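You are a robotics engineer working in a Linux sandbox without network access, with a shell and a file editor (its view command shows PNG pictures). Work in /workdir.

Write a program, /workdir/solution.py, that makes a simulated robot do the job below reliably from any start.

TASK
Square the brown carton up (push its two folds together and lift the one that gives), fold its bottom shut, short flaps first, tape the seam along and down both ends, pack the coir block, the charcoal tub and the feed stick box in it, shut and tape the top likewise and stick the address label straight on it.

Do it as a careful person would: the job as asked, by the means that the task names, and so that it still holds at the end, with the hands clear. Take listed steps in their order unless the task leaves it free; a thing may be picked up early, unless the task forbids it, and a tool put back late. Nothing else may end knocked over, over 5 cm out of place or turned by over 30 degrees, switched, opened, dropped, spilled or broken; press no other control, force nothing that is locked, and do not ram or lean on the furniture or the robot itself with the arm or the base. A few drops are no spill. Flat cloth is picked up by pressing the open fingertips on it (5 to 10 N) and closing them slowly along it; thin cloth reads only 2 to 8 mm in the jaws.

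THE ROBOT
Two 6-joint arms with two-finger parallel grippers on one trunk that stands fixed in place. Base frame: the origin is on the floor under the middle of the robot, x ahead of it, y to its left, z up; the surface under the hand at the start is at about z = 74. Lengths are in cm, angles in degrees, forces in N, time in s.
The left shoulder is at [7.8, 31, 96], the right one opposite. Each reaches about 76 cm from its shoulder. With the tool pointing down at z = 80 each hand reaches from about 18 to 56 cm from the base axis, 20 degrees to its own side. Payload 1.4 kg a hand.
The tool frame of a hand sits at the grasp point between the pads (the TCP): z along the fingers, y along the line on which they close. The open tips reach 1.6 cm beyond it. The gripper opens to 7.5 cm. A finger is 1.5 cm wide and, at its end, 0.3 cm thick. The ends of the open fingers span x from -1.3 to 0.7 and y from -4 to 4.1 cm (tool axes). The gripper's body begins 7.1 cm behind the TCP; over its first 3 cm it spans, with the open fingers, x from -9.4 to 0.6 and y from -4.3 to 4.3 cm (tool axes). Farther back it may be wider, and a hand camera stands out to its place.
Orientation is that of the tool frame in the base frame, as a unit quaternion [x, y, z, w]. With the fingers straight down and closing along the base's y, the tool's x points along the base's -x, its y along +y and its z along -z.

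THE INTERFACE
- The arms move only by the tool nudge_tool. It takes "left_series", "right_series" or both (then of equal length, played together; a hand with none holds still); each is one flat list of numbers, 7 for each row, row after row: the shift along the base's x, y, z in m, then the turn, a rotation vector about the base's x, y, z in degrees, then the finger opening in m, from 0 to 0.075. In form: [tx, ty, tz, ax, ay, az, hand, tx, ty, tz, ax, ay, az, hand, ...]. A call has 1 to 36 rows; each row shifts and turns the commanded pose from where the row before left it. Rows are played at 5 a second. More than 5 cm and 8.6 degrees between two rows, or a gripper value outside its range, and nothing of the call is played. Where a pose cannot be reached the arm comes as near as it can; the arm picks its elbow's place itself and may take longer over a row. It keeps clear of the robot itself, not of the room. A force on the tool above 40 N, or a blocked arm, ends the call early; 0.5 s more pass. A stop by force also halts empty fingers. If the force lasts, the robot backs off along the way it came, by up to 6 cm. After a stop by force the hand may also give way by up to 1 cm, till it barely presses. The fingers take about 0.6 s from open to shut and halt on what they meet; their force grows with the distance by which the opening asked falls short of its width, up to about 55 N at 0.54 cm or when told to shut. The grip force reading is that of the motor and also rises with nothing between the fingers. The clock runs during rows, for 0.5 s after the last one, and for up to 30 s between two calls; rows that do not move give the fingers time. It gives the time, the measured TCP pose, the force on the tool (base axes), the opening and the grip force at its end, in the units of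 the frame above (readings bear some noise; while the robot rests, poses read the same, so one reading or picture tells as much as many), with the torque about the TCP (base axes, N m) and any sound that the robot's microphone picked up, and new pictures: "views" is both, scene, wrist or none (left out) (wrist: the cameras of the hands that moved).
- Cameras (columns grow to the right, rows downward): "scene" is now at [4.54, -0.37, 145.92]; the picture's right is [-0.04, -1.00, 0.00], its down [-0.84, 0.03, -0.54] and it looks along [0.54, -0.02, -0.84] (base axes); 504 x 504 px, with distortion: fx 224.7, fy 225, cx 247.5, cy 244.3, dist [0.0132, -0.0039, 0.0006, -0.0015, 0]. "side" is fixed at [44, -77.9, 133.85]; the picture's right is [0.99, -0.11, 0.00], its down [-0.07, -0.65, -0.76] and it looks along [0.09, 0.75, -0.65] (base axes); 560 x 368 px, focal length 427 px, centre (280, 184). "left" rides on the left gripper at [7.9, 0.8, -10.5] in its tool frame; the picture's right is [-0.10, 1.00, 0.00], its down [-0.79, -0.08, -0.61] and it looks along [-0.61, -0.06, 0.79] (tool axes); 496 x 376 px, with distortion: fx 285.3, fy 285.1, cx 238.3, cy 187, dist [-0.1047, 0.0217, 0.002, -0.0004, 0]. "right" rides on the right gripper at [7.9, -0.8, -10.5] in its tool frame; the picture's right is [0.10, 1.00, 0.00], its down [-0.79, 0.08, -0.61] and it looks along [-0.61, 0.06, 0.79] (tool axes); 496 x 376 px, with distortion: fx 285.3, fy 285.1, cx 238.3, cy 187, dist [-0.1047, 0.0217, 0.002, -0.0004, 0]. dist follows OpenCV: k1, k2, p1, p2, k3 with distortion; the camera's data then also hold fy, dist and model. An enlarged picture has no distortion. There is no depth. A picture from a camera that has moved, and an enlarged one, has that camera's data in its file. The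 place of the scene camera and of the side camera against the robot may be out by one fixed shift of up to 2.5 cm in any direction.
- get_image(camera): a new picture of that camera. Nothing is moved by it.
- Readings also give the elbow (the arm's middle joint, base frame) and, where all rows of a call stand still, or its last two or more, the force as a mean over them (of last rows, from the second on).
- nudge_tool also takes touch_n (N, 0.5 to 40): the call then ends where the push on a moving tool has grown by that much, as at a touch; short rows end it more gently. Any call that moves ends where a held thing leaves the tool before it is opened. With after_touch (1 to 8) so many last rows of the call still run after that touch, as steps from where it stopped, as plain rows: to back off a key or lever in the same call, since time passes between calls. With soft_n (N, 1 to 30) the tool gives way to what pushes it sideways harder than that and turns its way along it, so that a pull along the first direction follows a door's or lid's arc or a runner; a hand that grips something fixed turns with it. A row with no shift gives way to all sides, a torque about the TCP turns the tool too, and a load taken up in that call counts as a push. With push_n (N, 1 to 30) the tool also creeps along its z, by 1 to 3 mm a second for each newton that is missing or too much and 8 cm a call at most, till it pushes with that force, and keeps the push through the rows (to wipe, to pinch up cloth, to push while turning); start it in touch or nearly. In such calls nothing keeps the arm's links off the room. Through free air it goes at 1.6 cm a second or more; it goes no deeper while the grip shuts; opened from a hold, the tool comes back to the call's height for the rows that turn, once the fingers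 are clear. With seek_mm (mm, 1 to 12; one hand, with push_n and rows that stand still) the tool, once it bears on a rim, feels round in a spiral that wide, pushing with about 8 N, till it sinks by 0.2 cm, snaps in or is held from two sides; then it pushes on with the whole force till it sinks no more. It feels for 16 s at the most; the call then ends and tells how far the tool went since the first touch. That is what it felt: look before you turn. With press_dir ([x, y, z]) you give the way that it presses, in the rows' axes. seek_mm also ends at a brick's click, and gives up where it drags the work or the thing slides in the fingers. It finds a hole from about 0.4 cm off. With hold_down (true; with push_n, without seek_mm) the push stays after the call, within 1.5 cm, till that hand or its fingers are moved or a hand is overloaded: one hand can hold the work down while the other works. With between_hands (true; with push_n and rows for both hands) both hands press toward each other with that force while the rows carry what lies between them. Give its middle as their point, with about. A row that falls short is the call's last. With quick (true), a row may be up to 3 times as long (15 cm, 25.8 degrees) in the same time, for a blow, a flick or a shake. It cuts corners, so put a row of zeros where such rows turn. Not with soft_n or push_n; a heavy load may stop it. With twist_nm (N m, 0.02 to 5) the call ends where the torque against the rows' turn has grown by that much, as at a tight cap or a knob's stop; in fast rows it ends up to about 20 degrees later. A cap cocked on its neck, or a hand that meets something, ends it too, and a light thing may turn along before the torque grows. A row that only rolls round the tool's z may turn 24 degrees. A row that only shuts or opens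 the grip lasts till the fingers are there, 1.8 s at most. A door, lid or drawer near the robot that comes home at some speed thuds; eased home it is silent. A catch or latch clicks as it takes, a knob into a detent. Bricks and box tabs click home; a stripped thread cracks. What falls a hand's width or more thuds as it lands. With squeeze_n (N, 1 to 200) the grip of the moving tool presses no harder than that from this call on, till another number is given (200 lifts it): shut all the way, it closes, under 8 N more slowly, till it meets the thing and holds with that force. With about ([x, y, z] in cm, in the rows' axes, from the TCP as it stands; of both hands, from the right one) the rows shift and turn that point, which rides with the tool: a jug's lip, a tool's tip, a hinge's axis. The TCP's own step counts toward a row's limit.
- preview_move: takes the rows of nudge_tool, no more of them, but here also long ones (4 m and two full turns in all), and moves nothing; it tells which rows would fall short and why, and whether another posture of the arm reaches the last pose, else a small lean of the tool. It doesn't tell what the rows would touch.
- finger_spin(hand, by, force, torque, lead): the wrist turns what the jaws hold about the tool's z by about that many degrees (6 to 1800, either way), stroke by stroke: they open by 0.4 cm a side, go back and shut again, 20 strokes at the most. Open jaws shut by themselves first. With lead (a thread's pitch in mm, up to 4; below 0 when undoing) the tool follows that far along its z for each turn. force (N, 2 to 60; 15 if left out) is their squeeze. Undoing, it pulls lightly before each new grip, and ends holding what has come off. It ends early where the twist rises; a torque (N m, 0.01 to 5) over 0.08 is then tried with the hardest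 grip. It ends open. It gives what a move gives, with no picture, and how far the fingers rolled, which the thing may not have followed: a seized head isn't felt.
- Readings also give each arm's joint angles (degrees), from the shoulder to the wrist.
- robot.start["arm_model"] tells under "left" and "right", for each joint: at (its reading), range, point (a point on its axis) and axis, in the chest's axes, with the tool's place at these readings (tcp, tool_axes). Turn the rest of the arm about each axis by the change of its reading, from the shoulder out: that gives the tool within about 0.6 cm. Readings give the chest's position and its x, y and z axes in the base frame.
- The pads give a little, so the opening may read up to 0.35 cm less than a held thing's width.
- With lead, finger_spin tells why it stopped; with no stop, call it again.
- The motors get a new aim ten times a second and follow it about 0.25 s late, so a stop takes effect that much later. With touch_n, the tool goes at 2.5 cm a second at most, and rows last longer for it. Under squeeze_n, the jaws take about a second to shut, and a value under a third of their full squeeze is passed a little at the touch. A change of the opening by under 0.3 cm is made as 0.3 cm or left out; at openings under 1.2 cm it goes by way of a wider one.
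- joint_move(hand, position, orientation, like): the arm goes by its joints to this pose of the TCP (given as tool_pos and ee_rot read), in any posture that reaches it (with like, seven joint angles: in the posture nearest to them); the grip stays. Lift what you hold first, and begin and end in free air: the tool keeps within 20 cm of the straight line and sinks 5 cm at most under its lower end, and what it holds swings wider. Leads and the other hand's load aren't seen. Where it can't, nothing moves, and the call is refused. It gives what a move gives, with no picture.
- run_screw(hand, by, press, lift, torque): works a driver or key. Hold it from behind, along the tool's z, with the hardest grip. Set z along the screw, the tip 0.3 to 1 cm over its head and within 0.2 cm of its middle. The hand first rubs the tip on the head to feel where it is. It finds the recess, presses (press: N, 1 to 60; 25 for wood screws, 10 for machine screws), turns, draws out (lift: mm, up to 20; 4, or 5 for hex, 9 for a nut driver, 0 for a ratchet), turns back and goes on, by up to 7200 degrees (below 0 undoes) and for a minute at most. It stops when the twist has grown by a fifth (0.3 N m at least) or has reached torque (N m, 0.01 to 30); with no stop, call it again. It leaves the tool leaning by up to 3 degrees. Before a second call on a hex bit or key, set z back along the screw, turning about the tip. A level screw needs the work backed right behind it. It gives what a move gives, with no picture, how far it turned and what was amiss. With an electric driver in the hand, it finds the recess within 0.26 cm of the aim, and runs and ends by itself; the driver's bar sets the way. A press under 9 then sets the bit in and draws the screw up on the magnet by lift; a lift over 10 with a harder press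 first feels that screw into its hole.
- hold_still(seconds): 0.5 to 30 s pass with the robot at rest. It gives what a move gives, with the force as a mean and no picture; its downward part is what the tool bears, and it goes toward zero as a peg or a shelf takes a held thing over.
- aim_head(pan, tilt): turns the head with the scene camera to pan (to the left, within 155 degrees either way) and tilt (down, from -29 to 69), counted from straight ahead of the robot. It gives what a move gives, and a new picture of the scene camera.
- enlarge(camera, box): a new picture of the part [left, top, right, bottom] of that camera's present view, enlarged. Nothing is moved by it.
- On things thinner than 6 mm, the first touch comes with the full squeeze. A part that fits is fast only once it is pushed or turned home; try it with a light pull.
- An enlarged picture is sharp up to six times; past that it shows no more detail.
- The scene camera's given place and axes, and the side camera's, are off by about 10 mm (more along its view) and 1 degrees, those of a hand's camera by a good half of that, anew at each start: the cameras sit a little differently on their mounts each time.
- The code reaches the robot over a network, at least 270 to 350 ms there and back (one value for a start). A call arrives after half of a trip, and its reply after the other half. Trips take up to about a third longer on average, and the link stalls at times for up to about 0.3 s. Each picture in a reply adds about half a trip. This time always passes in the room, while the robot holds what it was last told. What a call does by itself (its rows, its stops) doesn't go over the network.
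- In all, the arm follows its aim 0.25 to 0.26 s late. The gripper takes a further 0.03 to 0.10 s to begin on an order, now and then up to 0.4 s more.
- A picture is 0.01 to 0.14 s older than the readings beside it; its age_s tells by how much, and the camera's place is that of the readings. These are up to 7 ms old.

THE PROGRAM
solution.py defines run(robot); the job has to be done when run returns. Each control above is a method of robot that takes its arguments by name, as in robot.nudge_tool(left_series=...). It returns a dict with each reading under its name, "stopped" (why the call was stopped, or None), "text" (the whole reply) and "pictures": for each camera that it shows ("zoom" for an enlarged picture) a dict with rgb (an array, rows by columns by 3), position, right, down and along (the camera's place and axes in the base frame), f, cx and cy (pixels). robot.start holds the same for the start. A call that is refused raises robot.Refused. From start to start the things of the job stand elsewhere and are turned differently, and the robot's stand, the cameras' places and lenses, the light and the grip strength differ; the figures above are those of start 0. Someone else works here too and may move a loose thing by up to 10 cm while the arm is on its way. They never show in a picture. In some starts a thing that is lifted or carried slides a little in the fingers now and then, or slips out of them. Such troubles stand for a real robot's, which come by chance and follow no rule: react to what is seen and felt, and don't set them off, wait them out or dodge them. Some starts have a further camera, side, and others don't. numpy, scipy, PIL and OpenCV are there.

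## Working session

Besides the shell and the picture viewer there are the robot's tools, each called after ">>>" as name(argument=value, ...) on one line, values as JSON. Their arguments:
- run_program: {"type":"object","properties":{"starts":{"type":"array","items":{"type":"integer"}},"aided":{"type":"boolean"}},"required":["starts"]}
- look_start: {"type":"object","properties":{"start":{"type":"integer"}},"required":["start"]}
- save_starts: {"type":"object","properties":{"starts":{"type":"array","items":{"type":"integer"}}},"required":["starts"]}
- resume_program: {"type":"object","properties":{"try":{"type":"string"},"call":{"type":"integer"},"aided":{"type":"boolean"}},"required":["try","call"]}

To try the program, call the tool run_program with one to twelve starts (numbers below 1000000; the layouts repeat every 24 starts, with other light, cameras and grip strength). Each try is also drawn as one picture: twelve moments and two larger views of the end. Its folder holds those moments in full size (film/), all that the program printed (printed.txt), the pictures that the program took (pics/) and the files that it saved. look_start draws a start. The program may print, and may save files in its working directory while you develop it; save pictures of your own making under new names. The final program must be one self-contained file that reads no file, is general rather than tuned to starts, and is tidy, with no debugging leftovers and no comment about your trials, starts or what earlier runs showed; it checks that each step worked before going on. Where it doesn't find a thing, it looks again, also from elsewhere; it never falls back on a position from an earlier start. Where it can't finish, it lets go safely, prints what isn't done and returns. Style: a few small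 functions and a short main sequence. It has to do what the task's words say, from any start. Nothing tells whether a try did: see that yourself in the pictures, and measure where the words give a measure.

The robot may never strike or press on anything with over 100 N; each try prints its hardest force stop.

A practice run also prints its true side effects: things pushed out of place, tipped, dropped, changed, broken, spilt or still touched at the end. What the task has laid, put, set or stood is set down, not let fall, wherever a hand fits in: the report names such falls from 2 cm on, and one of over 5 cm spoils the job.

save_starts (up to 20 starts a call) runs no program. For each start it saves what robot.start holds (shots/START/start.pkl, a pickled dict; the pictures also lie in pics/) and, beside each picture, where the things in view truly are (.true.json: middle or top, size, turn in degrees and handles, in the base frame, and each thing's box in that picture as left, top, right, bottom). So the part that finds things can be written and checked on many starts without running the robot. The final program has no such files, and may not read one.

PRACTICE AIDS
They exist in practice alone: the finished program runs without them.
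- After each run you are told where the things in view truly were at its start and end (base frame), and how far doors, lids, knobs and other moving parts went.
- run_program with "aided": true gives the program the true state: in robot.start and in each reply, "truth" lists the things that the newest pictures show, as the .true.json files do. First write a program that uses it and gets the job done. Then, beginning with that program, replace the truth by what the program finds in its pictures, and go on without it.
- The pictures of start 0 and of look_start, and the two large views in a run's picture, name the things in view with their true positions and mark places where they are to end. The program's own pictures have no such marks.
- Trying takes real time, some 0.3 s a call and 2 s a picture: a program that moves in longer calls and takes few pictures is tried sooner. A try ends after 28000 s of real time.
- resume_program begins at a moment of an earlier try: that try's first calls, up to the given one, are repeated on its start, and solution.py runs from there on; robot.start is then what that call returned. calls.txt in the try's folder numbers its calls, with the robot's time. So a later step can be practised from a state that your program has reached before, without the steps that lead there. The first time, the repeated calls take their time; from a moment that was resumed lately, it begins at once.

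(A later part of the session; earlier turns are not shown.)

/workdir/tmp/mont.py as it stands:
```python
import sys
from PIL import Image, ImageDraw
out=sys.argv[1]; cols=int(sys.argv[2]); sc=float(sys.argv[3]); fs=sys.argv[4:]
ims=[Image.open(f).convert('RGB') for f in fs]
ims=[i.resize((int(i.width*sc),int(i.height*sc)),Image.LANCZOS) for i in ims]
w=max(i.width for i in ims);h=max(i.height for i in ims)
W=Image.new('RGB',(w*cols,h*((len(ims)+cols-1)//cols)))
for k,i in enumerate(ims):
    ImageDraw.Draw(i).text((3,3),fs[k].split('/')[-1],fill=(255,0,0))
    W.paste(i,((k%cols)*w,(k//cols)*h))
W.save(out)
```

```bash
cd /workdir && cat src/dev1.py src/harness.py tmp/e.py tmp/e_square.py m
```

```text
np.set_printoptions(precision=2, suppress=True, linewidth=160)
def T(rig, cam='scene'):
    r=rig.robot.get_image(camera=cam); return {t['name']:t for t in r.get('truth') or []}
def angles(T):
    s=[]
    for n,t in T.items():
        if 'now' in t:
            w=n.split()[2:]; s.append('%s%s=%.0f'%('K' if w[0]=='back' else w[0][0].upper(),w[1][0],t['now']))
    return ' '.join(sorted(s,key=lambda a:a[1]+a[0]))
def flat_truth(T):
    b=T['brown carton back wall']; yaw=bearing(-np.array(b['axis'])); c=np.array(b['centre'])+15*heading(yaw+90); return level(c[0],c[1],yaw)
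def show(rig,tag,*hands):
    for h in hands or SIDE:
        p=rig.pose(h); a=rig.aim(h)
        print(tag,h[0],'t%.0f'%rig.state['t'],'pos',p.pos,'lag',p.pos-a.pos,rotvec(p.axes@a.axes.T).round(1),'F',rig.force(h),'w',rig.width(h),(rig.state['stopped'] or '')[:60])
def extra(rig):
    e=[l for l in rig.state['text'].split('\n') if not l.startswith(('stop','t:','left_','right_','chest','head')) and 'joints allow' not in l]
    if e: print('    ',' | '.join(e)[:300])
def save(name,view,*sets):
    im=view.rgb.copy()
    for pts,col in zip(sets,((255,0,0),(0,255,0),(0,0,255))):
        for p in view.pixels(np.reshape(pts,(-1,3))): cv2.circle(im,tuple(int(round(a)) for a in p),1,col,-1)
    cv2.imwrite(name+'.png',im[...,::-1])
PARK={h:Pose((24,42*SIDE[h],99),DOWN) for h in SIDE}
def travel(rig,h,goal,**kw):
    return rig.move({h:rig.joint_way(h,rig.aim(h),goal)},speed=4,**kw)
class Job:
    def __init__(s,robot): s.rig=Rig(robot)
def cal(job):
    rig=job.rig; carton=flat_truth({t['name']:t for t in rig.robot.start['truth']})
    S=Survey(rig,carton)
    rig.move({h:PARK[h] for h in SIDE},speed=4)
    S.add(rig.zoom(carton@(FLAT_CORNERS*1.25)),45)
    for h in ('right','left'):
        views=[]
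        for k,pose in enumerate(survey_poses(rig,h,S.carton@FLAT_MIDDLE,7)):
            travel(rig,h,pose,rest=2); v=rig.look(h); views.append(v)
            if k in(0,3,6): find_mount(rig.arms[h],views); rig.locate(v)
            if not S.add(v,66 if k<2 else 36): print('skip',h,k)
        travel(rig,h,PARK[h])
    job.flat=S.carton; job.T=T(rig)
def sidezoom(rig,centre,half):
    r=rig.robot; v=View(r.start['pictures']['side']); p=v.pixels(centre); k=half*v.focal[0]/norm(centre-v.camera.pos); kx=k*560/368
    r=r.enlarge(camera='side',box=[float(max(0,p[0]-kx)),float(max(0,p[1]-k)),float(min(560,p[0]+kx)),float(min(368,p[1]+k))])
    return {t['name']:t for t in r.get('truth') or []}
def box(c,h): return np.array([np.array(c)+vec(a,b,0)*h for a in(-1,1) for b in(-1,1)])
def ortho(view,origin,ex,ey,x0,x1,y0,y1,k=30,grid=True):
    "picture of the plane origin+x*ex+y*ey with a cm grid"
    xs=np.arange(x0,x1,1/k); ys=np.arange(y1,y0,-1/k); P=origin+xs[None,:,None]*ex+ys[:,None,None]*ey
    px=view.pixels(P).astype(np.float32); im=cv2.remap(view.rgb,px[...,0],px[...,1],cv2.INTER_CUBIC).copy()
    if grid:
        for x in range(int(np.ceil(x0)),int(x1)+1):
            for y in range(int(np.ceil(y0)),int(y1)+1): cv2.circle(im,(int((x-x0)*k),int((y1-y)*k)),2 if x%5==0 and y%5==0 else 1,(255,0,0) if x and y else (0,255,0),-1)
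    return im
def keep(name,obj):
    import pickle; pickle.dump(obj,open(name+'.pkl','wb'))
def tip(frame,p,axes,at=TIP): return placed(frame@vec(*p),frame.axes@axes,at)
def tipof(rig,h,frame,at=TIP): return frame.inverse()@(rig.pose(h)@at)
def st(rig,tag,frame,*hands):
    for h in hands or SIDE:
        print(tag,h[0],'tip',tipof(rig,h,frame),'cmd',frame.inverse()@(rig.aim(h)@TIP),'F',(rig.force(h)@frame.axes).round(0),(rig.state['stopped'] or '')[:40])
def zs(rig,c,h=20,tag=''):
    px=View(rig.robot.start['pictures']['scene']); v=rig.zoom(box(c,h)); t={t['name']:t for t in rig.robot.log[-1][3].get('truth') or []}
    print('  ',tag,angles(t),*['%s y%s t%s'%(x['centre'],x['yaw'],x['tilt']) for n,x in t.items() if n=='brown carton']); return t
_move=Rig.move
def _dbg(s,ways,**k):
    ok=_move(s,ways,**k)
    if not ok and not k.get('touch_n'): print('  !! call',s.robot.n,[l[:230] for l in s.state['text'].split('\n') if 'reach' in l or l.startswith('stop')],[s.state[h+'_joint angles'] for h in ways])
    return ok
Rig.move=_dbg
def allT(rig,cams=('scene','side')):
    t={}
    for c in cams:
        if c in rig.robot.start['pictures']: t.update(T(rig,c))
    return t
def fit_carton(t,prior):
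    c=prior.changed(); obs={}
    for n,x in t.items():
        if n.startswith('brown carton') and 'now' in x:
            w=n.split()[2:]
            if w[1]=='wall':
                c.angle=180-x['now'] if w[0]=='back' else x['now']; obs[w[0]]=x['centre']
            else:
                k=(w[0],BOTTOM if w[1]=='bottom' else TOP); c.flaps[k]=x['now']; obs[k]=x['centre']
    if 'brown carton' in t: obs['front']=t['brown carton']['centre']
    if len(obs)<3: print('few parts',list(obs)); return c
    P=c.changed(pose=Pose()).panels(); a=np.array([P[k][0].pos for k in obs]); b=np.array(list(obs.values()))
    R=Rotation.align_vectors(b-b.mean(0),a-a.mean(0))[0].as_matrix(); c.pose=Pose(b.mean(0)-R@a.mean(0),R); c.err=abs(c.pose@a-b).max(); return c
def cshow(c,tag=''):
    print('  ',tag,'carton',c.pose.pos,'u',c.pose.axes[:,0],'v',c.pose.axes[:,1],'ang %.1f'%c.angle,' '.join('%s%s=%.0f'%(k[0][0],'bt'[k[1]>0],a) for k,a in sorted(c.flaps.items(),key=lambda i:i[0][::-1]) if abs(a)>.6),'err %.2f'%getattr(c,'err',0))
def see(job,tag='',h=22,side=False):
    "true carton state, from a scene zoom's truth"
    rig=job.rig; c=job.carton.pose@vec(0,0,7); rig.zoom(box(c,h)); t={t['name']:t for t in rig.robot.log[-1][3].get('truth') or []}
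    if side: t.update(sidezoom(rig,c,h*.8))
    job.carton=fit_carton(t,job.carton); job.space.things['carton']=job.carton.boxes(); cshow(job.carton,tag); return t
def tbox(x,grow=0): return (level(*x['centre'][:2],x['yaw'],x['centre'][2]),np.array(x['size'])/2+grow)
def setup(job):
    rig=job.rig; job.space=S=Space(rig); job.carton=Carton(job.flat); t=job.T=allT(rig)
    for n in('coir block','charcoal tub','feed stick box','green tape gun'): S.things[n]=[tbox(t[n])]
    l=t['address label']; S.things['feeder']=[(level(*l['centre'][:2],l['yaw']+90,77.75)@Pose((1.5,0,0)),vec(7.5,6,3.8))]
    S.things['carton']=job.carton.boxes(); see(job,'start')
DRY=False
def why(S,h,pose,boxes,width,other=None):
    q,m=S.rig.arms[h].joints(pose); b=S.balls(h,pose,width,q); g=boxes.gaps(b)
    return 'q%s m%.0f box%.1f@%d stand%.1f'%(q.round(0),m,g.min(),g.argmin(),S.stand.gaps(b[:-2]).min())+('' if other is None else ' other%.1f'%ball_gap(b,other))
_best=Space.best
def _best2(options,rooms,what,*a,**k):
    options=list(options)
    try: return _best(options,rooms,what,*a,**k)
    except Failed:
        R=sorted([(-min(r),i,r) for i,o in enumerate(options) for r in [list(rooms(o))]])
        for _,i,r in R[:3]: print('  no',what,options[i],np.array(r))
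        raise
Space.best=staticmethod(_best2)

import pickle as _pk, traceback as _tb, sys as _sys, types as _ty, time
class _Count:
    def __init__(s,robot,n,start): s._r=robot; s.n=n; s.start=start; s.Refused=robot.Refused; s.log=[]
    def __getattr__(s,name):
        def call(**kw):
            s.n+=1; r=getattr(s._r,name)(**kw); s.log.append((s.n,name,kw,r)); return r
        return call
def _reg():
    m=_ty.ModuleType('sol'); _sys.modules['sol']=m
    for k,v in list(globals().items()):
        if isinstance(v,type) and v.__module__ in(__name__,'builtins','sol') and k[0].isupper() and k!='Rotation':
            try: v.__module__='sol'; setattr(m,k,v)
            except TypeError: pass
def run(robot):
    _reg()
    if _RESUME:
        n,start,job=_pk.load(open(_RESUME,'rb')); r=_Count(robot,n,start); job.rig.robot=r; job.rig.state=robot.start if 'left_tool_pos' in robot.start else job.rig.state
    else:
        r=_Count(robot,0,robot.start); job=Job(r)
    try:
        for step in PLAN:
            step(job); job.rig.robot=None
            _pk.dump((r.n,r.start,job),open('ck_%s.pkl'%step.__name__,'wb')); job.rig.robot=r
            print('-- %s done, call %d, t %.0f'%(step.__name__,r.n,job.rig.state['t']))
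    except Exception:
        print(_tb.format_exc()[-900:])
    if _LOG: _pk.dump(r.log,open('log.pkl','wb'))
    if _AWAY: robot.aim_head(pan=120,tilt=0)
ROLLER=vec(14.2,-5.1,3.0)
def grasp(t,x=-5.5): return Pose((x,-1.7,2.6),tool_axes(vec(sin(t),0,-cos(t)),-X))
def rev(t,x=-5.5): return Pose((x,-1.7,2.6),tool_axes(vec(sin(t),0,-cos(t)),X))
def gun_at(p,d,lean):
    gx=-(Z*cos(lean)+d*sin(lean)); gy=-d*cos(lean)+Z*sin(lean)
    return placed(p,np.column_stack([gx,gy,cross(gx,gy)]),ROLLER)
def gs(job,tag):
    rig=job.rig; g=rig.pose('right')@job.g.inverse(); a=rig.aim('right')@job.g.inverse()
    print(tag,'roller',g@ROLLER,'cmd',a@ROLLER,'F',rig.force('right').round(0),'T',rig.state['right_torque'],'w',rig.width('right'),(rig.state['stopped'] or '')[:50]); extra(rig)
def touching(point,axes,normal,width=0.):
    pose=placed(point,axes,TIP); b=carried(pose,hand_balls(width)[:2*len(FINGER)])
    return pose-normal*((b[:,:3]-point)@normal-b[:,3]).min()
def carry(job,goal,grip=(0,0),force=6):
    rig,S=job.rig,job.space; c=job.carton; a=c.stance(); goal=np.array(goal,float)
    at=lambda k,lift=1.5:c.moved(*(a+(goal-a)*k),lift)
    keys=[at(0,0),at(.33),at(.66),at(1,0)]; boxes=[S.boxes(['carton'],k.boxes()) for k in keys]
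    def left(k,o,gap=0):
        beta,psi,side=o; w=k.wall('left'); s=w.axes@heading(psi); n=w.axes[:,2]
        return touching(w@vec(grip[0],-grip[1],CARD+gap),tool_axes(-n*cos(beta)-s*sin(beta),s*side),n,7)
    def right(k,ax,gap=0):
        w=k.wall('right'); return touching(w@vec(grip[0],grip[1],CARD+gap),rot(Z,k.stance()[2])@ax,w.axes[:,2])
    def rooms(h,f,wd):
        return lambda o:(S.room(h,f(k,o),b,wd,touch=(f(k,o)@TIP,6)) for k,b in zip(keys,boxes))
    t0=time.time()
    lo=S.best([(b,p,s) for b in(10,20,30,40) for p in range(0,360,15) for s in(1,-1)],rooms('left',left,7),'clamp l',lambda o:o[0]/100)
    ro=S.best(tool_turns(60,15,Y),rooms('right',right,0),'clamp r',lambda ax:(1-ax[1,2])*2)
    print('left',lo,np.array(list(rooms('left',left,7)(lo))),'right',ro[:,2],np.array(list(rooms('right',right,0)(ro))),'%.1fs'%(time.time()-t0))
    S.travel('left',left(c,lo,2),width=7); S.travel('right',right(c,ro,2),width=0)
    def hold(k,f):
        n=k.wall('left').axes[:,2]
        return rig.arms['left'].pressing(left(k,lo),-n*f),rig.arms['right'].pressing(right(k,ro),n*f)
    def go(*pairs,**kw):
        return rig.move(dict(zip(SIDE,zip(*pairs))),**kw)
    go(hold(c,0),hold(c,force),speed=.6,rest=1); st(rig,'clamp',Pose()); see(job,'clamp')
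    go(hold(at(0),force),*[hold(at(k),force) for k in np.linspace(0,.5,8)[1:]],speed=1.2); see(job,'half',side=True); cshow(at(.5),'want')
    go(*[hold(at(k),force) for k in np.linspace(.5,1,8)[1:]],hold(at(1,-.2),force),speed=1.2,rest=1); st(rig,'down',Pose()); see(job,'down'); cshow(at(1,0),'want')
    e=at(1,0); go(hold(e,0),(left(e,lo,2.5),right(e,ro,2.5)),speed=.8); see(job,'free',side=True); print(job.carton.stance())


def swing(job,name,goal):
    rig,S=job.rig,job.space; c=job.carton; a=c.stance(); gx,gy,gyaw,gtip=goal
    def late(t,lift):
        p=vec(gx,gy,0)+heading(gyaw)*(7.8*sin(t)-12.7*cos(t)-7.8)
        return vec(p[0],p[1],gyaw,gtip-90+t,lift,np.interp(t,(62,90),(-12,-14)))
    def state(s): return c.moved(*s[:5]).changed(flaps={name:s[5]})
    first=vec(*a,0,-25); path=[state(s) for s in [*np.linspace(first,late(62,.7),8),late(70,.3),late(80,0),late(90,.1)]]
    keys=[path[i] for i in(0,4,7,10)]; boxes=[S.boxes(['carton'],k.boxes()) for k in keys]
    def pose(k,o):
        h,skew,side,along=o
        return k.flap(*name)@Pose((5.6,along,CARD/2),tool_axes(-heading(skew),side*heading(skew+90)))
    def entry(o,back): return Pose(pose(c,o).pos,pose(path[0],o).axes)@Pose(-Z*back)
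    e=path[-1].changed(flaps={name:-4})
    def rooms(o):
        yield S.room(o[0],entry(o,6),S.boxes(),5)
        yield S.room(o[0],pose(e,o)@Pose(-Z*7),boxes[-1],4)
        for k,b in zip(keys,boxes): yield S.room(o[0],pose(k,o),b,.3,touch=(pose(k,o).pos,7))
    t0=time.time()
    o=S.best([(h,sk,s,al) for h in SIDE for sk in range(-70,71,10) for s in(1,-1) for al in(-8,-4,0,4,8)],rooms,'swing',lambda o:abs(o[3])/10+abs(o[1])/100)
    h=o[0]; print(o,np.array(list(rooms(o))),'%.1fs'%(time.time()-t0))
    other='left' if h=='right' else 'right'
    S.travel(other,PARK[other]); S.travel(h,entry(o,6),width=5); rig.move({h:entry(o,0)},speed=1.5,rest=1); see(job,'at',side=True)
    rig.move({h:pose(path[0],o)},speed=.5,grip=0,rest=2); print('w',rig.width(h)); see(job,'pinched')
    rig.move({h:[pose(k,o) for k in path[1:5]]},speed=1.5); see(job,'half'); cshow(path[4],'want')
    rig.move({h:[pose(k,o) for k in path[5:8]]},speed=1.5); see(job,'up',side=True); cshow(path[7],'want')
    rig.move({h:[pose(k,o) for k in path[8:]]},speed=1,rest=2); see(job,'down',side=True); cshow(path[-1],'want'); show(rig,'down',h)
    rig.move({h:pose(e,o)},speed=.5,rest=1); rig.set_grip(h,4); rig.move({h:pose(e,o)@Pose(-Z*7)},speed=1.5); see(job,'free',side=True); print(job.carton.stance())
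def up(job): swing(job,('back',BOTTOM),(39,-13,10,90))

def fold_pair(job,pairs,end,top,r=5.5,stops=(45,90),W=7):
    rig,S=job.rig,job.space; c=job.carton; names=[(n,end) for n in pairs.values()]
    at=lambda a:c.changed(flaps={n:a for n in names})
    def pose(h,ax,a,gap=0):
        t,side,skew=ax; f=c.flap(pairs[h],end,a); n=c.wall(pairs[h]).axes[:,2]; skew=skew*max(0,1-a/80)
        return touching(f@vec(r+.5-W/2*abs(sin(skew)),0,CARD+gap),rot(f.axes[:,2],skew)@tool_axes(-Z*cos(t)-n*sin(t),n*side),f.axes[:,2],W)
    a0=min(c.flaps[n] for n in names); keys=np.linspace(a0,top,4); boxes=[S.boxes(['carton'],at(a).boxes()) for a in keys]; ax={}
    for h in SIDE:
        def rooms(o):
            for a,b in zip(keys[::-1],boxes[::-1]):
                other=S.balls('left',pose('left',ax['left'],a),W) if ax else None
                p=pose(h,o,a); yield S.room(h,p,b,W,other,touch=(p@TIP,5.5))
        n=c.wall(pairs[h]).axes[:,2]; t0=time.time()
        o=S.best([(t,s,k) for t in range(10,60,5) for s in(1,-1) for k in(0,10,-10,20,-20)],rooms,'fold',lambda o:abs(o[0]-35)/50+abs(o[2])/50); print(h,o,np.array(list(rooms(o))),'%.1fs'%(time.time()-t0)); ax[h]=o
    for h in SIDE: S.travel(h,pose(h,ax[h],a0,2),width=W)
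    last=a0; rig.move({h:pose(h,ax[h],a0,.5) for h in SIDE},speed=1,rest=3); print('     F',*[rig.force(h).round(1) for h in SIDE])
    for a in (*stops,top):
        rig.move({h:[pose(h,ax[h],b) for b in np.linspace(last,a,4)[1:]] for h in SIDE},speed=.7,rest=3); last=a; see(job,'%d'%a,side=a==top); print('     F',*[rig.force(h).round(1) for h in SIDE],*[rig.pose(h)@TIP-rig.aim(h)@TIP for h in SIDE])
        if job.carton.angle<70: return
    rig.move({h:[pose(h,ax[h],b) for b in np.linspace(top,top-45,6)[1:]] for h in SIDE},speed=1.5); see(job,'back',side=True)
    rig.move({h:rig.aim(h)@Pose(-Z*3) for h in SIDE}); see(job,'free')
def shorts(job): fold_pair(job,dict(left='left',right='right'),BOTTOM,135,stops=(5,15,30,60,90,115))
def longs(job): fold_pair(job,dict(left='front',right='back'),BOTTOM,91,5.3,(45,))

def pinchfold(job,name,tops=(65,60,55,50,45)):
    rig,S=job.rig,job.space; c=job.carton; at=lambda a:c.changed(flaps={name:a}); r=6.; a0=c.flaps[name]
    def held(o,a):
        h,lam,side,along,skew=o
        return c.flap(*name,a)@Pose((r,along,CARD/2),tool_axes(-heading(skew),side*heading(skew+90)))
    B={}
    def boxes(a):
        if a not in B: B[a]=S.boxes(['carton'],at(a).boxes())
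        return B[a]
    out=lambda o:held(o,o[1]*.55)@Pose(-Z*4.5)
    def rooms(o):
        for a in(o[1],a0): yield S.room(o[0],held(o,a),boxes(a),.3,touch=(held(o,a).pos,4))
        yield S.room(o[0],held(o,a0)@Pose(-Z*4.5),boxes(a0),3)+.5
        yield S.room(o[0],out(o),boxes(o[1]*.55),3)+.5
    t0=time.time()
    o=S.best([(h,l,s,al,sk) for h in SIDE for l in tops for s in(1,-1) for al in range(-4,5,2) for sk in range(-40,41,10)],rooms,'pinchfold',lambda o:abs(tops[0]-o[1])/25+abs(o[4])/200,enough=1.5)
    print(o,np.array(list(rooms(o))),'%.1fs'%(time.time()-t0)); h=o[0]
    other='left' if h=='right' else 'right'; S.travel(other,PARK[other]); S.travel(h,held(o,a0)@Pose(-Z*4.5),width=3); rig.move({h:held(o,a0)},speed=1.5); rig.set_grip(h,0)
    rig.move({h:[held(o,b) for b in np.linspace(a0,o[1],8)[1:]]},speed=1.2,rest=2); see(job,'top')
    rig.move({h:[held(o,b) for b in np.linspace(o[1],o[1]*.55,4)[1:]]},speed=1.2); rig.set_grip(h,3); rig.move({h:out(o)},speed=1.5); see(job,'free')
def pre(job): pinchfold(job,('left',BOTTOM)); pinchfold(job,('right',BOTTOM))
def shorts(job): fold_pair(job,dict(left='left',right='right'),BOTTOM,120,stops=(45,60,80,100))
G0=level(46.9,-49,5); ROLLER=vec(14.2,-5.1,3.0)
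def grasp(t,x=-5.5): return Pose((x,-1.7,2.6),tool_axes(vec(sin(t),0,-cos(t)),-X))
def gun_at(p,d,lean):
    gx=-(Z*cos(lean)+d*sin(lean)); gy=-d*cos(lean)+Z*sin(lean)
    return placed(p,np.column_stack([gx,gy,cross(gx,gy)]),ROLLER)
def gs(job,tag):
    rig=job.rig; g=rig.pose('right')@job.g.inverse(); a=rig.aim('right')@job.g.inverse()
    print(tag,'roller',g@ROLLER,'cmd',a@ROLLER,'F',rig.force('right').round(0),'T',rig.state['right_torque'],'w',rig.width('right'),(rig.state['stopped'] or '')[:50]); extra(rig)

def ease(job):
    rig,S=job.rig,job.space; F=job.flat; c=Carton(F); L,R=rig.arms['left'],rig.arms['right']
    LA=tool_axes(vec(sin(32),-.15,-cos(32)),Y); hold=lambda u,w:tip(F,(u,0,w),LA)
    RA=tool_axes(vec(0,sin(8),-cos(8)),-X)
    at=lambda th,d:tip(F,(-3,-11-15*cos(th)-.2+d,max(.15,15*sin(th)-.3-th/70)),RA)
    push=lambda th,f:R.pressing(at(th,0),F.axes@vec(0,f,2*(th>3)))
    S.travel('right',at(0,-1)+Z*8,width=0); rig.move({'right':at(0,-1)+Z*1},speed=2); rig.move({'right':at(0,-1)-Z*1.5},speed=.3,touch_n=7); st(rig,'table',F,'right')
    S.travel('left',hold(-13.8,4),width=0); rig.move({'left':hold(-13.8,-1.5)},speed=.3,touch_n=7); z0=tipof(rig,'left',F)[2]; st(rig,'table',F,'left')
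    H=lambda f:L.pressing(hold(-12.0,z0+.3),F.axes@vec(0,-f,-16))
    rig.move({'left':[hold(-13.8,z0+.65),hold(-12.0,z0+.65),hold(-12.0,z0+.2),H(0)]},speed=.4,rest=2); st(rig,'hold',F,'left')
    rig.move({'right':[at(0,-1),push(0,7)],'left':[H(0),H(3)]},speed=.5,rest=1); st(rig,'push',F)
    for a,b in((4,30),(30,60),(60,85)):
        rig.move({'right':[push(th,np.interp(th,(20,60),(7,3))) for th in np.linspace(a,b,7)]},speed=.6,rest=1); st(rig,'arc%d'%b,F); see(job)
    rig.move({'right':[at(70,0),at(55,0),at(36,0),at(36,-2.5)+Z*3],'left':[H(2),H(0),H(0),H(0)]},speed=1); rig.move({'left':[hold(-12,.5),hold(-13.5,2),hold(-17,5)]},speed=1); see(job,'released')
    assert job.carton.angle>8 or DRY
BACK=vec(-2.2,0,-.2)


def bend(job,top,shift):
    rig,S=job.rig,job.space; c=job.carton; F=c.pose; th0=c.angle; L,R=rig.arms['left'],rig.arms['right']
    RA=tool_axes(vec(0,sin(40),-cos(40)),-X); UP=TIP+vec(0,1.5,0)*np.sign(RA[1,1])
    slide=lambda th:-shift*min(1,max(0,(th-th0)/(95-th0)))
    LA=lambda th:tool_axes(vec(.3,0,0)+rot(X,-np.interp(th,(40,90,110),(20,40,50)))@-Z,-X)
    left=lambda th,f,d=0:L.pressing(tip(F,(-1,11.1+.3/sin(th)-.9/np.tan(np.radians(th))+slide(th)-d,1.3),LA(th)),F.axes@vec(0,-f,0))
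    over=lambda th:np.interp(th,(35,50,70,90,110),(4,3.3,2.5,2,1.5))
    height=lambda th:.7+15*sin(th)
    right=lambda th,f,d=0,z=None:R.pressing(tip(F,(-1,-11-15*cos(th)+over(th)+slide(th)+d,z or height(th)),RA,UP),F.axes@vec(0,f,0))
    S.travel('left',left(th0,0,-1)+Z*8,width=0); rig.move({'left':left(th0,0,-1)},speed=1.5)
    S.travel('right',right(th0,0,-6)+Z*2,width=3); rig.move({'right':[right(th0,0,-5)+Z*.6,right(th0,0,-1)+Z*.3]},speed=1.5); st(rig,'at',F); see(job,'at',side=True)
    ths=np.linspace(th0,108,16)
    rig.move({'left':[left(t,2) for t in ths],'right':[right(t,2,0,height(min(t,90))) for t in ths]},speed=.8,rest=1); st(rig,'sq',F); see(job,'108',side=True)
    rig.move({'right':[right(111,1),right(116,0),right(116,0)],'left':[left(110,0),left(110,0,-2),left(110,0,-5)+Z*2]},speed=.8)
    rig.move({'left':left(110,0,-13)+Z*16}); see(job,'left off')
    rig.move({'right':[right(a,0) for a in np.linspace(116,top,6)]},speed=.8,rest=2); st(rig,'top',F,'right'); see(job,'top')
    rig.move({'right':[right(a,0) for a in np.linspace(top,95,8)]+[right(95,0,-3)+Z*4]},speed=1.2)
    see(job,'released')
def square(job): bend(job,142,8)
#!/usr/bin/env python3
"""m step1,step2,.. [RUN CKPT] [+log] [+stay] : builds solution.py = src/[a-y]_*.py + dev1 + tmp/e.py + harness"""
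import sys,glob,os,pickle,pickletools
os.chdir('/workdir'); fl=[x for x in sys.argv[1:] if x[0]=='+']; a=[x for x in sys.argv[1:] if x[0]!='+']
src=''.join(open(f).read() for f in sorted(glob.glob('src/[a-y]_*.py'))+['src/dev1.py','tmp/e.py'])
res=None
if len(a)>1:
    runs=[r for r in sorted(glob.glob('/workdir/runs/*'+('' if a[1]=='last' else a[1]+'*'))) if os.path.exists(r+'/ck_%s.pkl'%a[2])]
    res=runs[-1]+'/ck_%s.pkl'%a[2]
    n=next(arg for op,arg,_ in pickletools.genops(open(res,'rb')) if op.name.startswith('BININT'))
    print('resume',os.path.basename(runs[-1]),'call',n)
open('solution.py','w').write(src+'\nPLAN=[%s]\n_RESUME=%r\n_LOG=%r\n_AWAY=%r\n'%(a[0],res,'+log' in fl,'+away' in fl)+open('src/harness.py').read())
compile(open('solution.py').read(),'solution.py','exec')
if '+nodry' not in fl: os.system('python3 tmp/dry.py 0'+(' +v' if '+v' in fl else ''))
```

```bash
cd /workdir && cat src/b_view.py src/d_cal.py tmp/dry.py && cat runs/042_start0/printed.txt | cut -c1-220 && ls runs/042_start0/pics | tail -30
```

```text
# ---------------------------------------------------------------- pictures

class View:
    """A picture together with the camera that took it."""

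    def __init__(self, picture):
        self.rgb = np.asarray(picture["rgb"])
        axes = np.column_stack([picture["right"], picture["down"], picture["along"]])
        self.camera = Pose(picture["position"], Rotation.from_matrix(axes).as_matrix())
        self.focal = vec(picture["f"], picture.get("fy", picture["f"]))
        self.centre = vec(picture["cx"], picture["cy"])
        self.dist = np.array(picture.get("dist", [0] * 5), float)
        self.size = vec(*self.rgb.shape[1::-1])

    def pixels(self, points):
        p = self.camera.inverse() @ points
        depth = np.maximum(p[..., 2], 0.5)
        x, y = np.clip(p[..., 0] / depth, -1.6, 1.6), np.clip(p[..., 1] / depth, -1.6, 1.6)
        k1, k2, p1, p2, _ = self.dist
        r2 = x * x + y * y
        gain = 1 + k1 * r2 + k2 * r2 * r2
        return self.centre + self.focal * np.stack([x * gain + 2 * p1 * x * y + p2 * (r2 + 2 * x * x),
                                                    y * gain + p1 * (r2 + 2 * y * y) + 2 * p2 * x * y], -1)

    def rays(self, pixels):
        flat = (np.asarray(pixels, float).reshape(-1, 1, 2) - self.centre) / self.focal
        flat = cv2.undistortPoints(flat, np.eye(3), self.dist)[:, 0]
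        rays = np.column_stack([flat, np.ones(len(flat))]) @ self.camera.axes.T
        return rays.reshape(np.shape(pixels)[:-1] + (3,))

    def on_plane(self, pixels, point, normal=Z):
        rays, eye = self.rays(pixels), self.camera.pos
        return eye + rays * (np.dot(point - eye, normal) / (rays @ normal))[..., None]

    def shows(self, pixels, border=2):
        return ((pixels > border) & (pixels < self.size - 1 - border)).all(-1)

    def warmth(self):
        """How much redder than blue each pixel is; card stands out from the table by this."""
        rgb = self.rgb.astype(np.float32)
        return cv2.GaussianBlur((rgb[..., 0] - rgb[..., 2]) / (rgb.sum(2) + 10), (0, 0), 0.7)


def sample(image, pixels, order=1):
    return map_coordinates(image, [pixels[..., 1], pixels[..., 0]], order=order, mode="nearest")


class Edges:
    """Points along the straight edges of a thing, each with the way out of the thing."""

    def __init__(self, segments, spacing=0.5):
        rows = [(a + (b - a) * part, unit(b - a), out)
                for a, b, out in (np.array(s, float) for s in segments)
                for part in np.linspace(0, 1, max(2, int(norm(b - a) / spacing)))]
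        self.points, self.along, self.out = (np.array(column) for column in zip(*rows))

    def in_view(self, view, pose):
        """The points' pixels and the outward normals of the edges there."""
        at = view.pixels(pose @ self.points)
        normal = (view.pixels(pose @ (self.points + 0.1 * self.along)) - at)[:, ::-1] * (1, -1)
        normal /= np.linalg.norm(normal, axis=1, keepdims=True) + 1e-9
        outward = ((view.pixels(pose @ (self.points + 0.1 * self.out)) - at) * normal).sum(1)
        return at, normal * np.sign(outward)[:, None]


class Match:
    """Where a picture shows the card's edges, looked for within `reach` pixels of where they should be."""

    def __init__(self, view, edges, pose, reach, shift=(0, 0)):
        at, normal = edges.in_view(view, pose)
        at = at + shift
        steps = np.arange(-reach - 1.5, reach + 1.6, 0.5)
        lines = at[:, None] + normal[:, None] * steps[:, None]
        warmth = sample(view.warmth(), lines)
        dark = cv2.dilate((view.rgb.max(2) < 0.45 * np.percentile(view.rgb, 80)).astype(np.uint8), np.ones((5, 5)))
        hidden = (sample(dark, lines, 0) > 0) | ~view.shows(lines)
        drop = (warmth[:, :-4] - warmth[:, 4:]) * ~(hidden[:, :-4] | hidden[:, 4:])
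        drop *= warmth[:, 4:] < 0.6 * warmth[:, :-4] + 0.02
        best = drop[:, 1:-1].argmax(1) + 1
        before, peak, after = (drop[np.arange(len(at)), best + k] for k in (-1, 0, 1))
        offset = steps[best + 2] + 0.25 * (before - after) / np.minimum(before - 2 * peak + after, -1e-6)
        found = (peak > 0.035) & (before > 0) & (after > 0)
        self.view, self.points = view, edges.points[found]
        self.pixels, self.normal = (at + normal * offset[:, None])[found], normal[found]

    def misfit(self, pose):
        return ((self.view.pixels(pose @ self.points) - self.pixels) * self.normal).sum(1)


def best_shift(view, edges, pose, reach):
    """The shift in the picture that lays the most of these edges on edges of card."""
    at, normal = edges.in_view(view, pose)
    warmth = cv2.GaussianBlur(view.warmth(), (0, 0), 2.5)
    grid = np.arange(-reach, reach + 1, 3.0)
    shifts = np.stack(np.meshgrid(grid, grid), -1).reshape(-1, 1, 2)
    drop = sample(warmth, at + shifts - 7 * normal) - sample(warmth, at + shifts + 7 * normal)
    return shifts[(np.clip(drop, -0.15, 0.15) * view.shows(at + shifts)).sum(1).argmax(), 0]


def fingertips(pictures):
    """The pixels of the two open fingertips, from hand pictures with bright things behind them."""
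    bright = np.percentile([p.max(2) for p in pictures], 75, axis=0).astype(np.float32)
    bright = cv2.resize(bright, None, fx=4, fy=4, interpolation=cv2.INTER_CUBIC)
    rows = len(bright)
    limit = (np.percentile(bright[rows * 2 // 3:], 20) + np.median(bright[rows // 4:rows // 2])) / 2
    mask = cv2.morphologyEx((bright < limit).astype(np.uint8), cv2.MORPH_OPEN, np.ones((5, 5)))
    mask[:rows * 3 // 10] = 0
    labels = cv2.connectedComponents(mask)[1]
    v, u = np.nonzero(labels == np.bincount(labels[rows * 3 // 4:].ravel())[1:].argmax() + 1)
    pixels = (np.column_stack([u, v]) + 0.5) / 4 - 0.5
    tips = []
    for side in (-1, 1):
        half = pixels[(pixels[:, 0] - bright.shape[1] / 8) * side > 25]
        height = half @ vec(-0.3 * side, -1)
        tips.append(half[height > height.max() - 1].mean(0))
    return np.array(tips)


# ---------------------------------------------------------------- calibration on the flat carton

FLAT_MIDDLE = vec(0, -7.5, 1)
FLAT_CORNERS = np.array([(u, v, 0.8) for u in (-12.7, 12.7) for v in (-26, 11)])
FLAT_EDGES = Edges([edge for s in (-1, 1) for edge in (
    ((12.7 * s, -24.5, 1.25), (12.7 * s, -5, 1.25), (s, 0, 0)),
    ((12.7 * s, -3, 0.3), (12.7 * s, 10, 0.3), (s, 0, 0)),
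    ((6 * s, 10.7, 0.5), (11.5 * s, 10.7, 0.5), Y),
    ((6 * s, -25.7, 1.2), (11.5 * s, -25.7, 1.2), -Y),
    ((0.3 * s, 11.1, 0.6), (4 * s, 11.1, 0.6), Y),
    ((0.3 * s, -26.1, 1.1), (4 * s, -26.1, 1.1), -Y))])
ARM_SPREAD = vec(1, 1.5, 1.5, 5, 3, 4, 2, 2, 1.5, 1, 1, 1, 0.5, 0.5, 0.5)
HEAD_SPREAD = vec(1.5, 1.5, 1.5, 1, 1, 1)


def looking_pose(hand, eye, target, fingers_side):
    """The tool pose that puts the hand's camera at eye, with the target just above the fingers."""
    down = tool_axes(target - eye, fingers_side)
    axes = np.column_stack([-down[:, 1], down[:, 0], down[:, 2]]) @ rot(X, -11)
    return Pose(eye, axes) @ hand_camera(hand).inverse()


def lowest(pose):
    return (pose @ np.array([(0, 4, 2), (0, -4, 2), (10, 0, -10), (-10, 4, -7), (-10, -4, -7)]))[:, 2].min()


def survey_poses(rig, hand, middle, count):
    """Looking poses above the carton that differ as much as can be in the wrist's joints."""
    arm, options = rig.arms[hand], []
    for back in (-24, -14, -4, 4):
        for aside in (-22, -11, 0, 11, 22):
            for height in (26, 33):
                for side in range(0, 360, 30):
                    pose = looking_pose(hand, middle + vec(back, aside, height), middle, heading(side))
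                    q, margin = arm.joints(pose)
                    if margin > 8 and lowest(pose) > TABLE + 13 and (pose @ hand_camera(hand)).pos[0] > 21 and q[1] > -25 and abs(q[4]) < 60:
                        options.append((q, pose))
    weight = vec(1, 0.5, 0.5, 1, 1, 0.5)
    chosen = [min(options, key=lambda o: o[1].axes[2, 2] + abs(o[0][5]) / 300)]
    while len(chosen) < count:
        chosen.append(max(options, key=lambda o: min(norm((o[0] - c[0]) * weight) for c in chosen)))
    ordered = chosen[:1]
    while len(ordered) < count:
        left = [c for c in chosen if not any(c is o for o in ordered)]
        ordered.append(min(left, key=lambda c: norm(c[0] - ordered[-1][0])))
    return [pose for _, pose in ordered]


class Survey:
    """Fits the errors of both arms and of the head to pictures of the flat carton."""

    def __init__(self, rig, carton):
        self.rig, self.matches = rig, []
        self.eye = np.array(rig.robot.start["pictures"]["scene"]["position"])
        self.start = vec(*carton.pos[:2], bearing(carton.axes[:, 0]))
        self.spread = np.concatenate([ARM_SPREAD, ARM_SPREAD, HEAD_SPREAD, (4, 4, 4)])
        self.values = np.zeros(len(self.spread))
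        self.apply(self.values)

    def apply(self, values):
        for arm, errors in zip(self.rig.arms.values(), (values[:15], values[15:30])):
            arm.set_errors(errors)
        self.rig.head = Pose(values[30:33]) @ Pose().turned(from_rotvec(values[33:36]), self.eye)
        self.carton = level(*(self.start + values[36:]))

    def misfit(self, values):
        self.apply(values)
        parts = [values / self.spread]
        for hand, arm in self.rig.arms.items():
            for q in self.anchors(hand):
                parts.append((arm.pose_at(q).pos - tool_pose(hand, q).pos) / 0.7)
        for match in self.matches:
            self.rig.locate(match.view)
            pixels = match.misfit(self.carton) / match.scale
            parts.append(0.25 * np.sign(pixels) * np.sqrt(np.log1p(pixels ** 2)))
        return np.concatenate(parts)

    @staticmethod
    def anchors(hand):
        """Postures with the hand straight down, where the readings place the fingertips well."""
        return [joints_for(hand, Pose((x, y * SIDE[hand], 80), DOWN))[0] for x, y in ((32, 32), (32, 8), (48, 20))]

    def solve(self):
        self.values = least_squares(self.misfit, self.values, x_scale=self.spread, max_nfev=12).x
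        self.apply(self.values)

    def add(self, view, reach):
        """Takes a picture into the fit, if it shows enough of the carton's outline."""
        edges, own = FLAT_EDGES, np.zeros(6)
        pose = lambda x: Pose(x[:3]) @ self.carton.turned(from_rotvec(x[3:]), view.camera.pos)
        shift = best_shift(view, edges, self.carton, reach)
        for window in (18, 10, 5, 3):
            match = Match(view, edges, pose(own), window, shift)
            own = least_squares(lambda x: np.r_[match.misfit(pose(x)), x[:3] / 2, x[3:] / 4], own,
                                loss="cauchy", f_scale=window / 6).x
            shift = (0, 0)
        if (abs(match.misfit(pose(own))) < 1).sum() < 70:
            return False
        self.matches.append(match)
        for match.scale in (20.0, 1.5):
            self.solve()
        return True


def find_mount(arm, views):
    """Where the hand's camera sits on its mount, from the fingertips in its pictures."""
    tips, view = fingertips([v.rgb for v in views]), copy.copy(views[0])

    def misfit(shift):
        view.camera = view.nominal + shift
        return (view.pixels([(0.6, -3.9, 1.6), (0.6, 3.9, 1.6)]) - tips).ravel()
    fit = least_squares(misfit, np.zeros(3))
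    if abs(fit.fun).max() < 4 and norm(fit.x) < 3:
        arm.mount = fit.x


"""dry run of solution.py on a kinematic mock (no contacts; pictures are the start's)"""
import sys,os,pickle,copy,numpy as np
os.makedirs('/tmp/dry',exist_ok=True); os.chdir('/tmp/dry')
g={'__name__':'sol'}; exec(compile(open('/workdir/solution.py').read(),'solution.py','exec'),g); globals().update({k:v for k,v in g.items() if k[0]!='_'})
g['DRY']=True
class Refused(Exception): pass
class Mock:
    Refused=Refused
    def __init__(s):
        g['_reg']()
        if g['_RESUME']: n,s.s0,job=pickle.load(open(g['_RESUME'],'rb')); st=job.rig.state
        else: st=s.s0=pickle.load(open('/workdir/shots/%s/start.pkl'%(sys.argv[1] if sys.argv[1:] else 0),'rb'))
        s.start=dict(st); s.st=dict(st)
        s.p={h:(job.rig.sent[h] if g['_RESUME'] else Pose(st[h+'_tool_pos'],Rotation.from_quat(st[h+'_ee_rot']).as_matrix())) for h in SIDE}
    def out(s,**k):
        for h,p in s.p.items(): s.st[h+'_tool_pos']=list(p.pos); s.st[h+'_ee_rot']=list(Rotation.from_matrix(p.axes).as_quat())
        s.st.update(stopped=None,text=''); return dict(s.st,**k)
    def nudge_tool(s,**k):
        text=''
        for h in SIDE:
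            if h+'_series' in k:
                R=np.reshape(k[h+'_series'],(-1,7)); assert 1<=len(R)<=36
                for r in R:
                    assert norm(r[:3])<=.05 and norm(r[3:6])<=8.6,('row too long',r)
                    s.p[h]=Pose(s.p[h].pos+r[:3]*100,from_rotvec(r[3:6])@s.p[h].axes); q,m=joints_for(h,s.p[h])
                    if m<-2.5 and not text: text='!'; print('   DRY: limit',h,q.round(0),round(m))
                s.st[h+'_gripper_width']=R[-1,6]*100; s.st['t']+=len(R)*.2/(1+('left_series' in k and 'right_series' in k))
        return s.out()
    def get_image(s,camera): return s.out(pictures={camera:s.s0['pictures'][camera]})
    def enlarge(s,camera,box): return s.out(pictures={'zoom':s.s0['pictures'][camera]})
    def __getattr__(s,n): return lambda **k: s.out()
import io,contextlib
b=io.StringIO()
with contextlib.redirect_stdout(b): g['run'](Mock())
o=b.getvalue().split('\n'); tb=[i for i,l in enumerate(o) if 'Traceback' in l or l.startswith('  File')]
print('\n'.join([l for l in (o[:tb[0]] if tb else o) if 'DRY' in l or l.startswith('--') or '+v' in sys.argv]+(o[tb[0]:] if tb else [])))
('right', 45, -1, 0, -20) [1.68 2.59 2.21 2.21] 0.6s
   top carton [ 30.22 -13.37  86.69] u [-0.  0. -1.] v [-0.14  0.99  0.  ] ang 84.2 bb=-5 fb=-2 lb=44 bt=1 ft=1 err 0.07
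   free carton [ 30.11 -13.41  86.64] u [-0.  0. -1.] v [-0.15  0.99  0.  ] ang 83.6 bb=-5 fb=-2 lb=20 bt=1 ft=1 err 0.07
('right', 45, 1, 2, 20) [1.46 2.59 2.21 2.21] 0.4s
   top carton [ 30.19 -13.42  86.67] u [ 0. -0. -1.] v [-0.16  0.99 -0.  ] ang 83.4 bb=-5 fb=-2 lb=20 rb=44 bt=1 ft=1 err 0.09
   free carton [ 30.27 -13.33  86.62] u [ 0.  0. -1.] v [-0.16  0.99  0.  ] ang 83.1 bb=-5 fb=-1 lb=20 rb=20 bt=1 ft=1 err 0.08
-- pre done, call 110, t 272
left (45, 1, 0) [1.05 1.41 1.98 2.52] 0.1s
right (30, -1, 0) [1.7  1.77 2.22 2.53] 0.1s
     F [-1.1  1.1 -0.6] [ 1.8 -1.   0.6]
   45 carton [ 30.31 -13.41  86.61] u [ 0.  0. -1.] v [-0.16  0.99  0.  ] ang 82.6 bb=-5 fb=-3 lb=41 rb=42 bt=1 ft=1 err 0.07
     F [-2.7  4.4  2.7] [ 2.7 -3.9  2.4] [-0.32  0.23 -0.07] [ 0.07 -0.29 -0.15]
   60 carton [ 30.37 -13.43  86.61] u [ 0. -0. -1.] v [-0.16  0.99 -0.  ] ang 82.8 bb=-7 fb=-6 lb=54 rb=56 bt=1 ft=1 err 0.10
     F [-2.9  7.4  5.2] [ 2.6 -4.8  2.8] [-0.3   0.29  0.14] [ 0.07 -0.38 -0.02]
   80 carton [ 30.52 -13.52  86.6 ] u [ 0.  0. -1.] v [-0.13  0.99  0.  ] ang 85.7 bb=-9 fb=-6 lb=71 rb=76 bt=1 ft=1 err 0.09
     F [1.  6.2 7.6] [-0.3 -7.3  7.7] [0.19 0.31 0.5 ] [-0.15 -0.34  0.15]
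   100 carton [ 30.61 -13.98  86.61] u [-0. -0. -1.] v [-0.16  0.99  0.  ] ang 87.4 bb=-6 fb=-2 lb=92 rb=89 bt=1 err 0.14
     F [ 0.8 -1.3  3.6] [-0.4 -2.6  1.4] [ 0.03 -0.57  0.58] [ 0.   -0.1   0.09]
   120 carton [ 30.5  -12.47  86.59] u [ 0.  0. -1.] v [-0.16  0.99  0.  ] ang 87.3 bb=-6 fb=-1 lb=107 rb=79 bt=1 err 0.16
     F [-0.6 -0.6  3.5] [ 2.4 -2.4  0.9] [-0.1  -0.65  0.54] [-0.07  0.03 -0.02]
   back carton [ 30.49 -12.53  86.61] u [-0.  0. -1.] v [-0.16  0.99  0.  ] ang 87.3 bb=-6 fb=-1 lb=77 rb=67 bt=1 err 0.12
   free carton [ 30.69 -11.64  86.61] u [-0.  0. -1.] v [-0.2   0.98  0.  ] ang 87.3 bb=-6 fb=-1 lb=60 rb=47 bt=1 err 0.13
-- shorts done, call 130, t 305
122_zoom.json
122_zoom.png
129_zoom.json
129_zoom.png
133_zoom.json
133_zoom.png
140_zoom.json
140_zoom.png
144_zoom.json
144_zoom.png
151_zoom.json
151_zoom.png
154_zoom.json
154_zoom.png
156_zoom.json
156_zoom.png
158_zoom.json
158_zoom.png
160_zoom.json
160_zoom.png
161_zoom.json
161_zoom.png
163_zoom.json
163_zoom.png
164_zoom.json
164_zoom.png
166_zoom.json
166_zoom.png
167_scene.json
167_scene.png
```

View /workdir/start0/pics/000_scene.png

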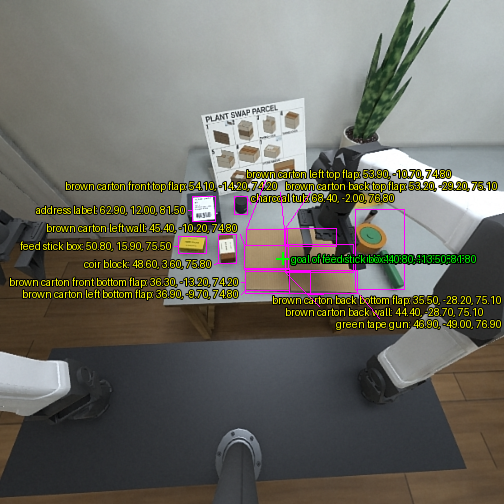

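```bash
cd /workdir && python3 tmp/mont.py tmp/a.png 3 0.9 runs/042_start0/pics/{154,156,158,160,161,163}_zoom.png && python3 -c "
from PIL import Image; print(Image.open('tmp/a.png').size)"
```

```text
(1512, 906)
```

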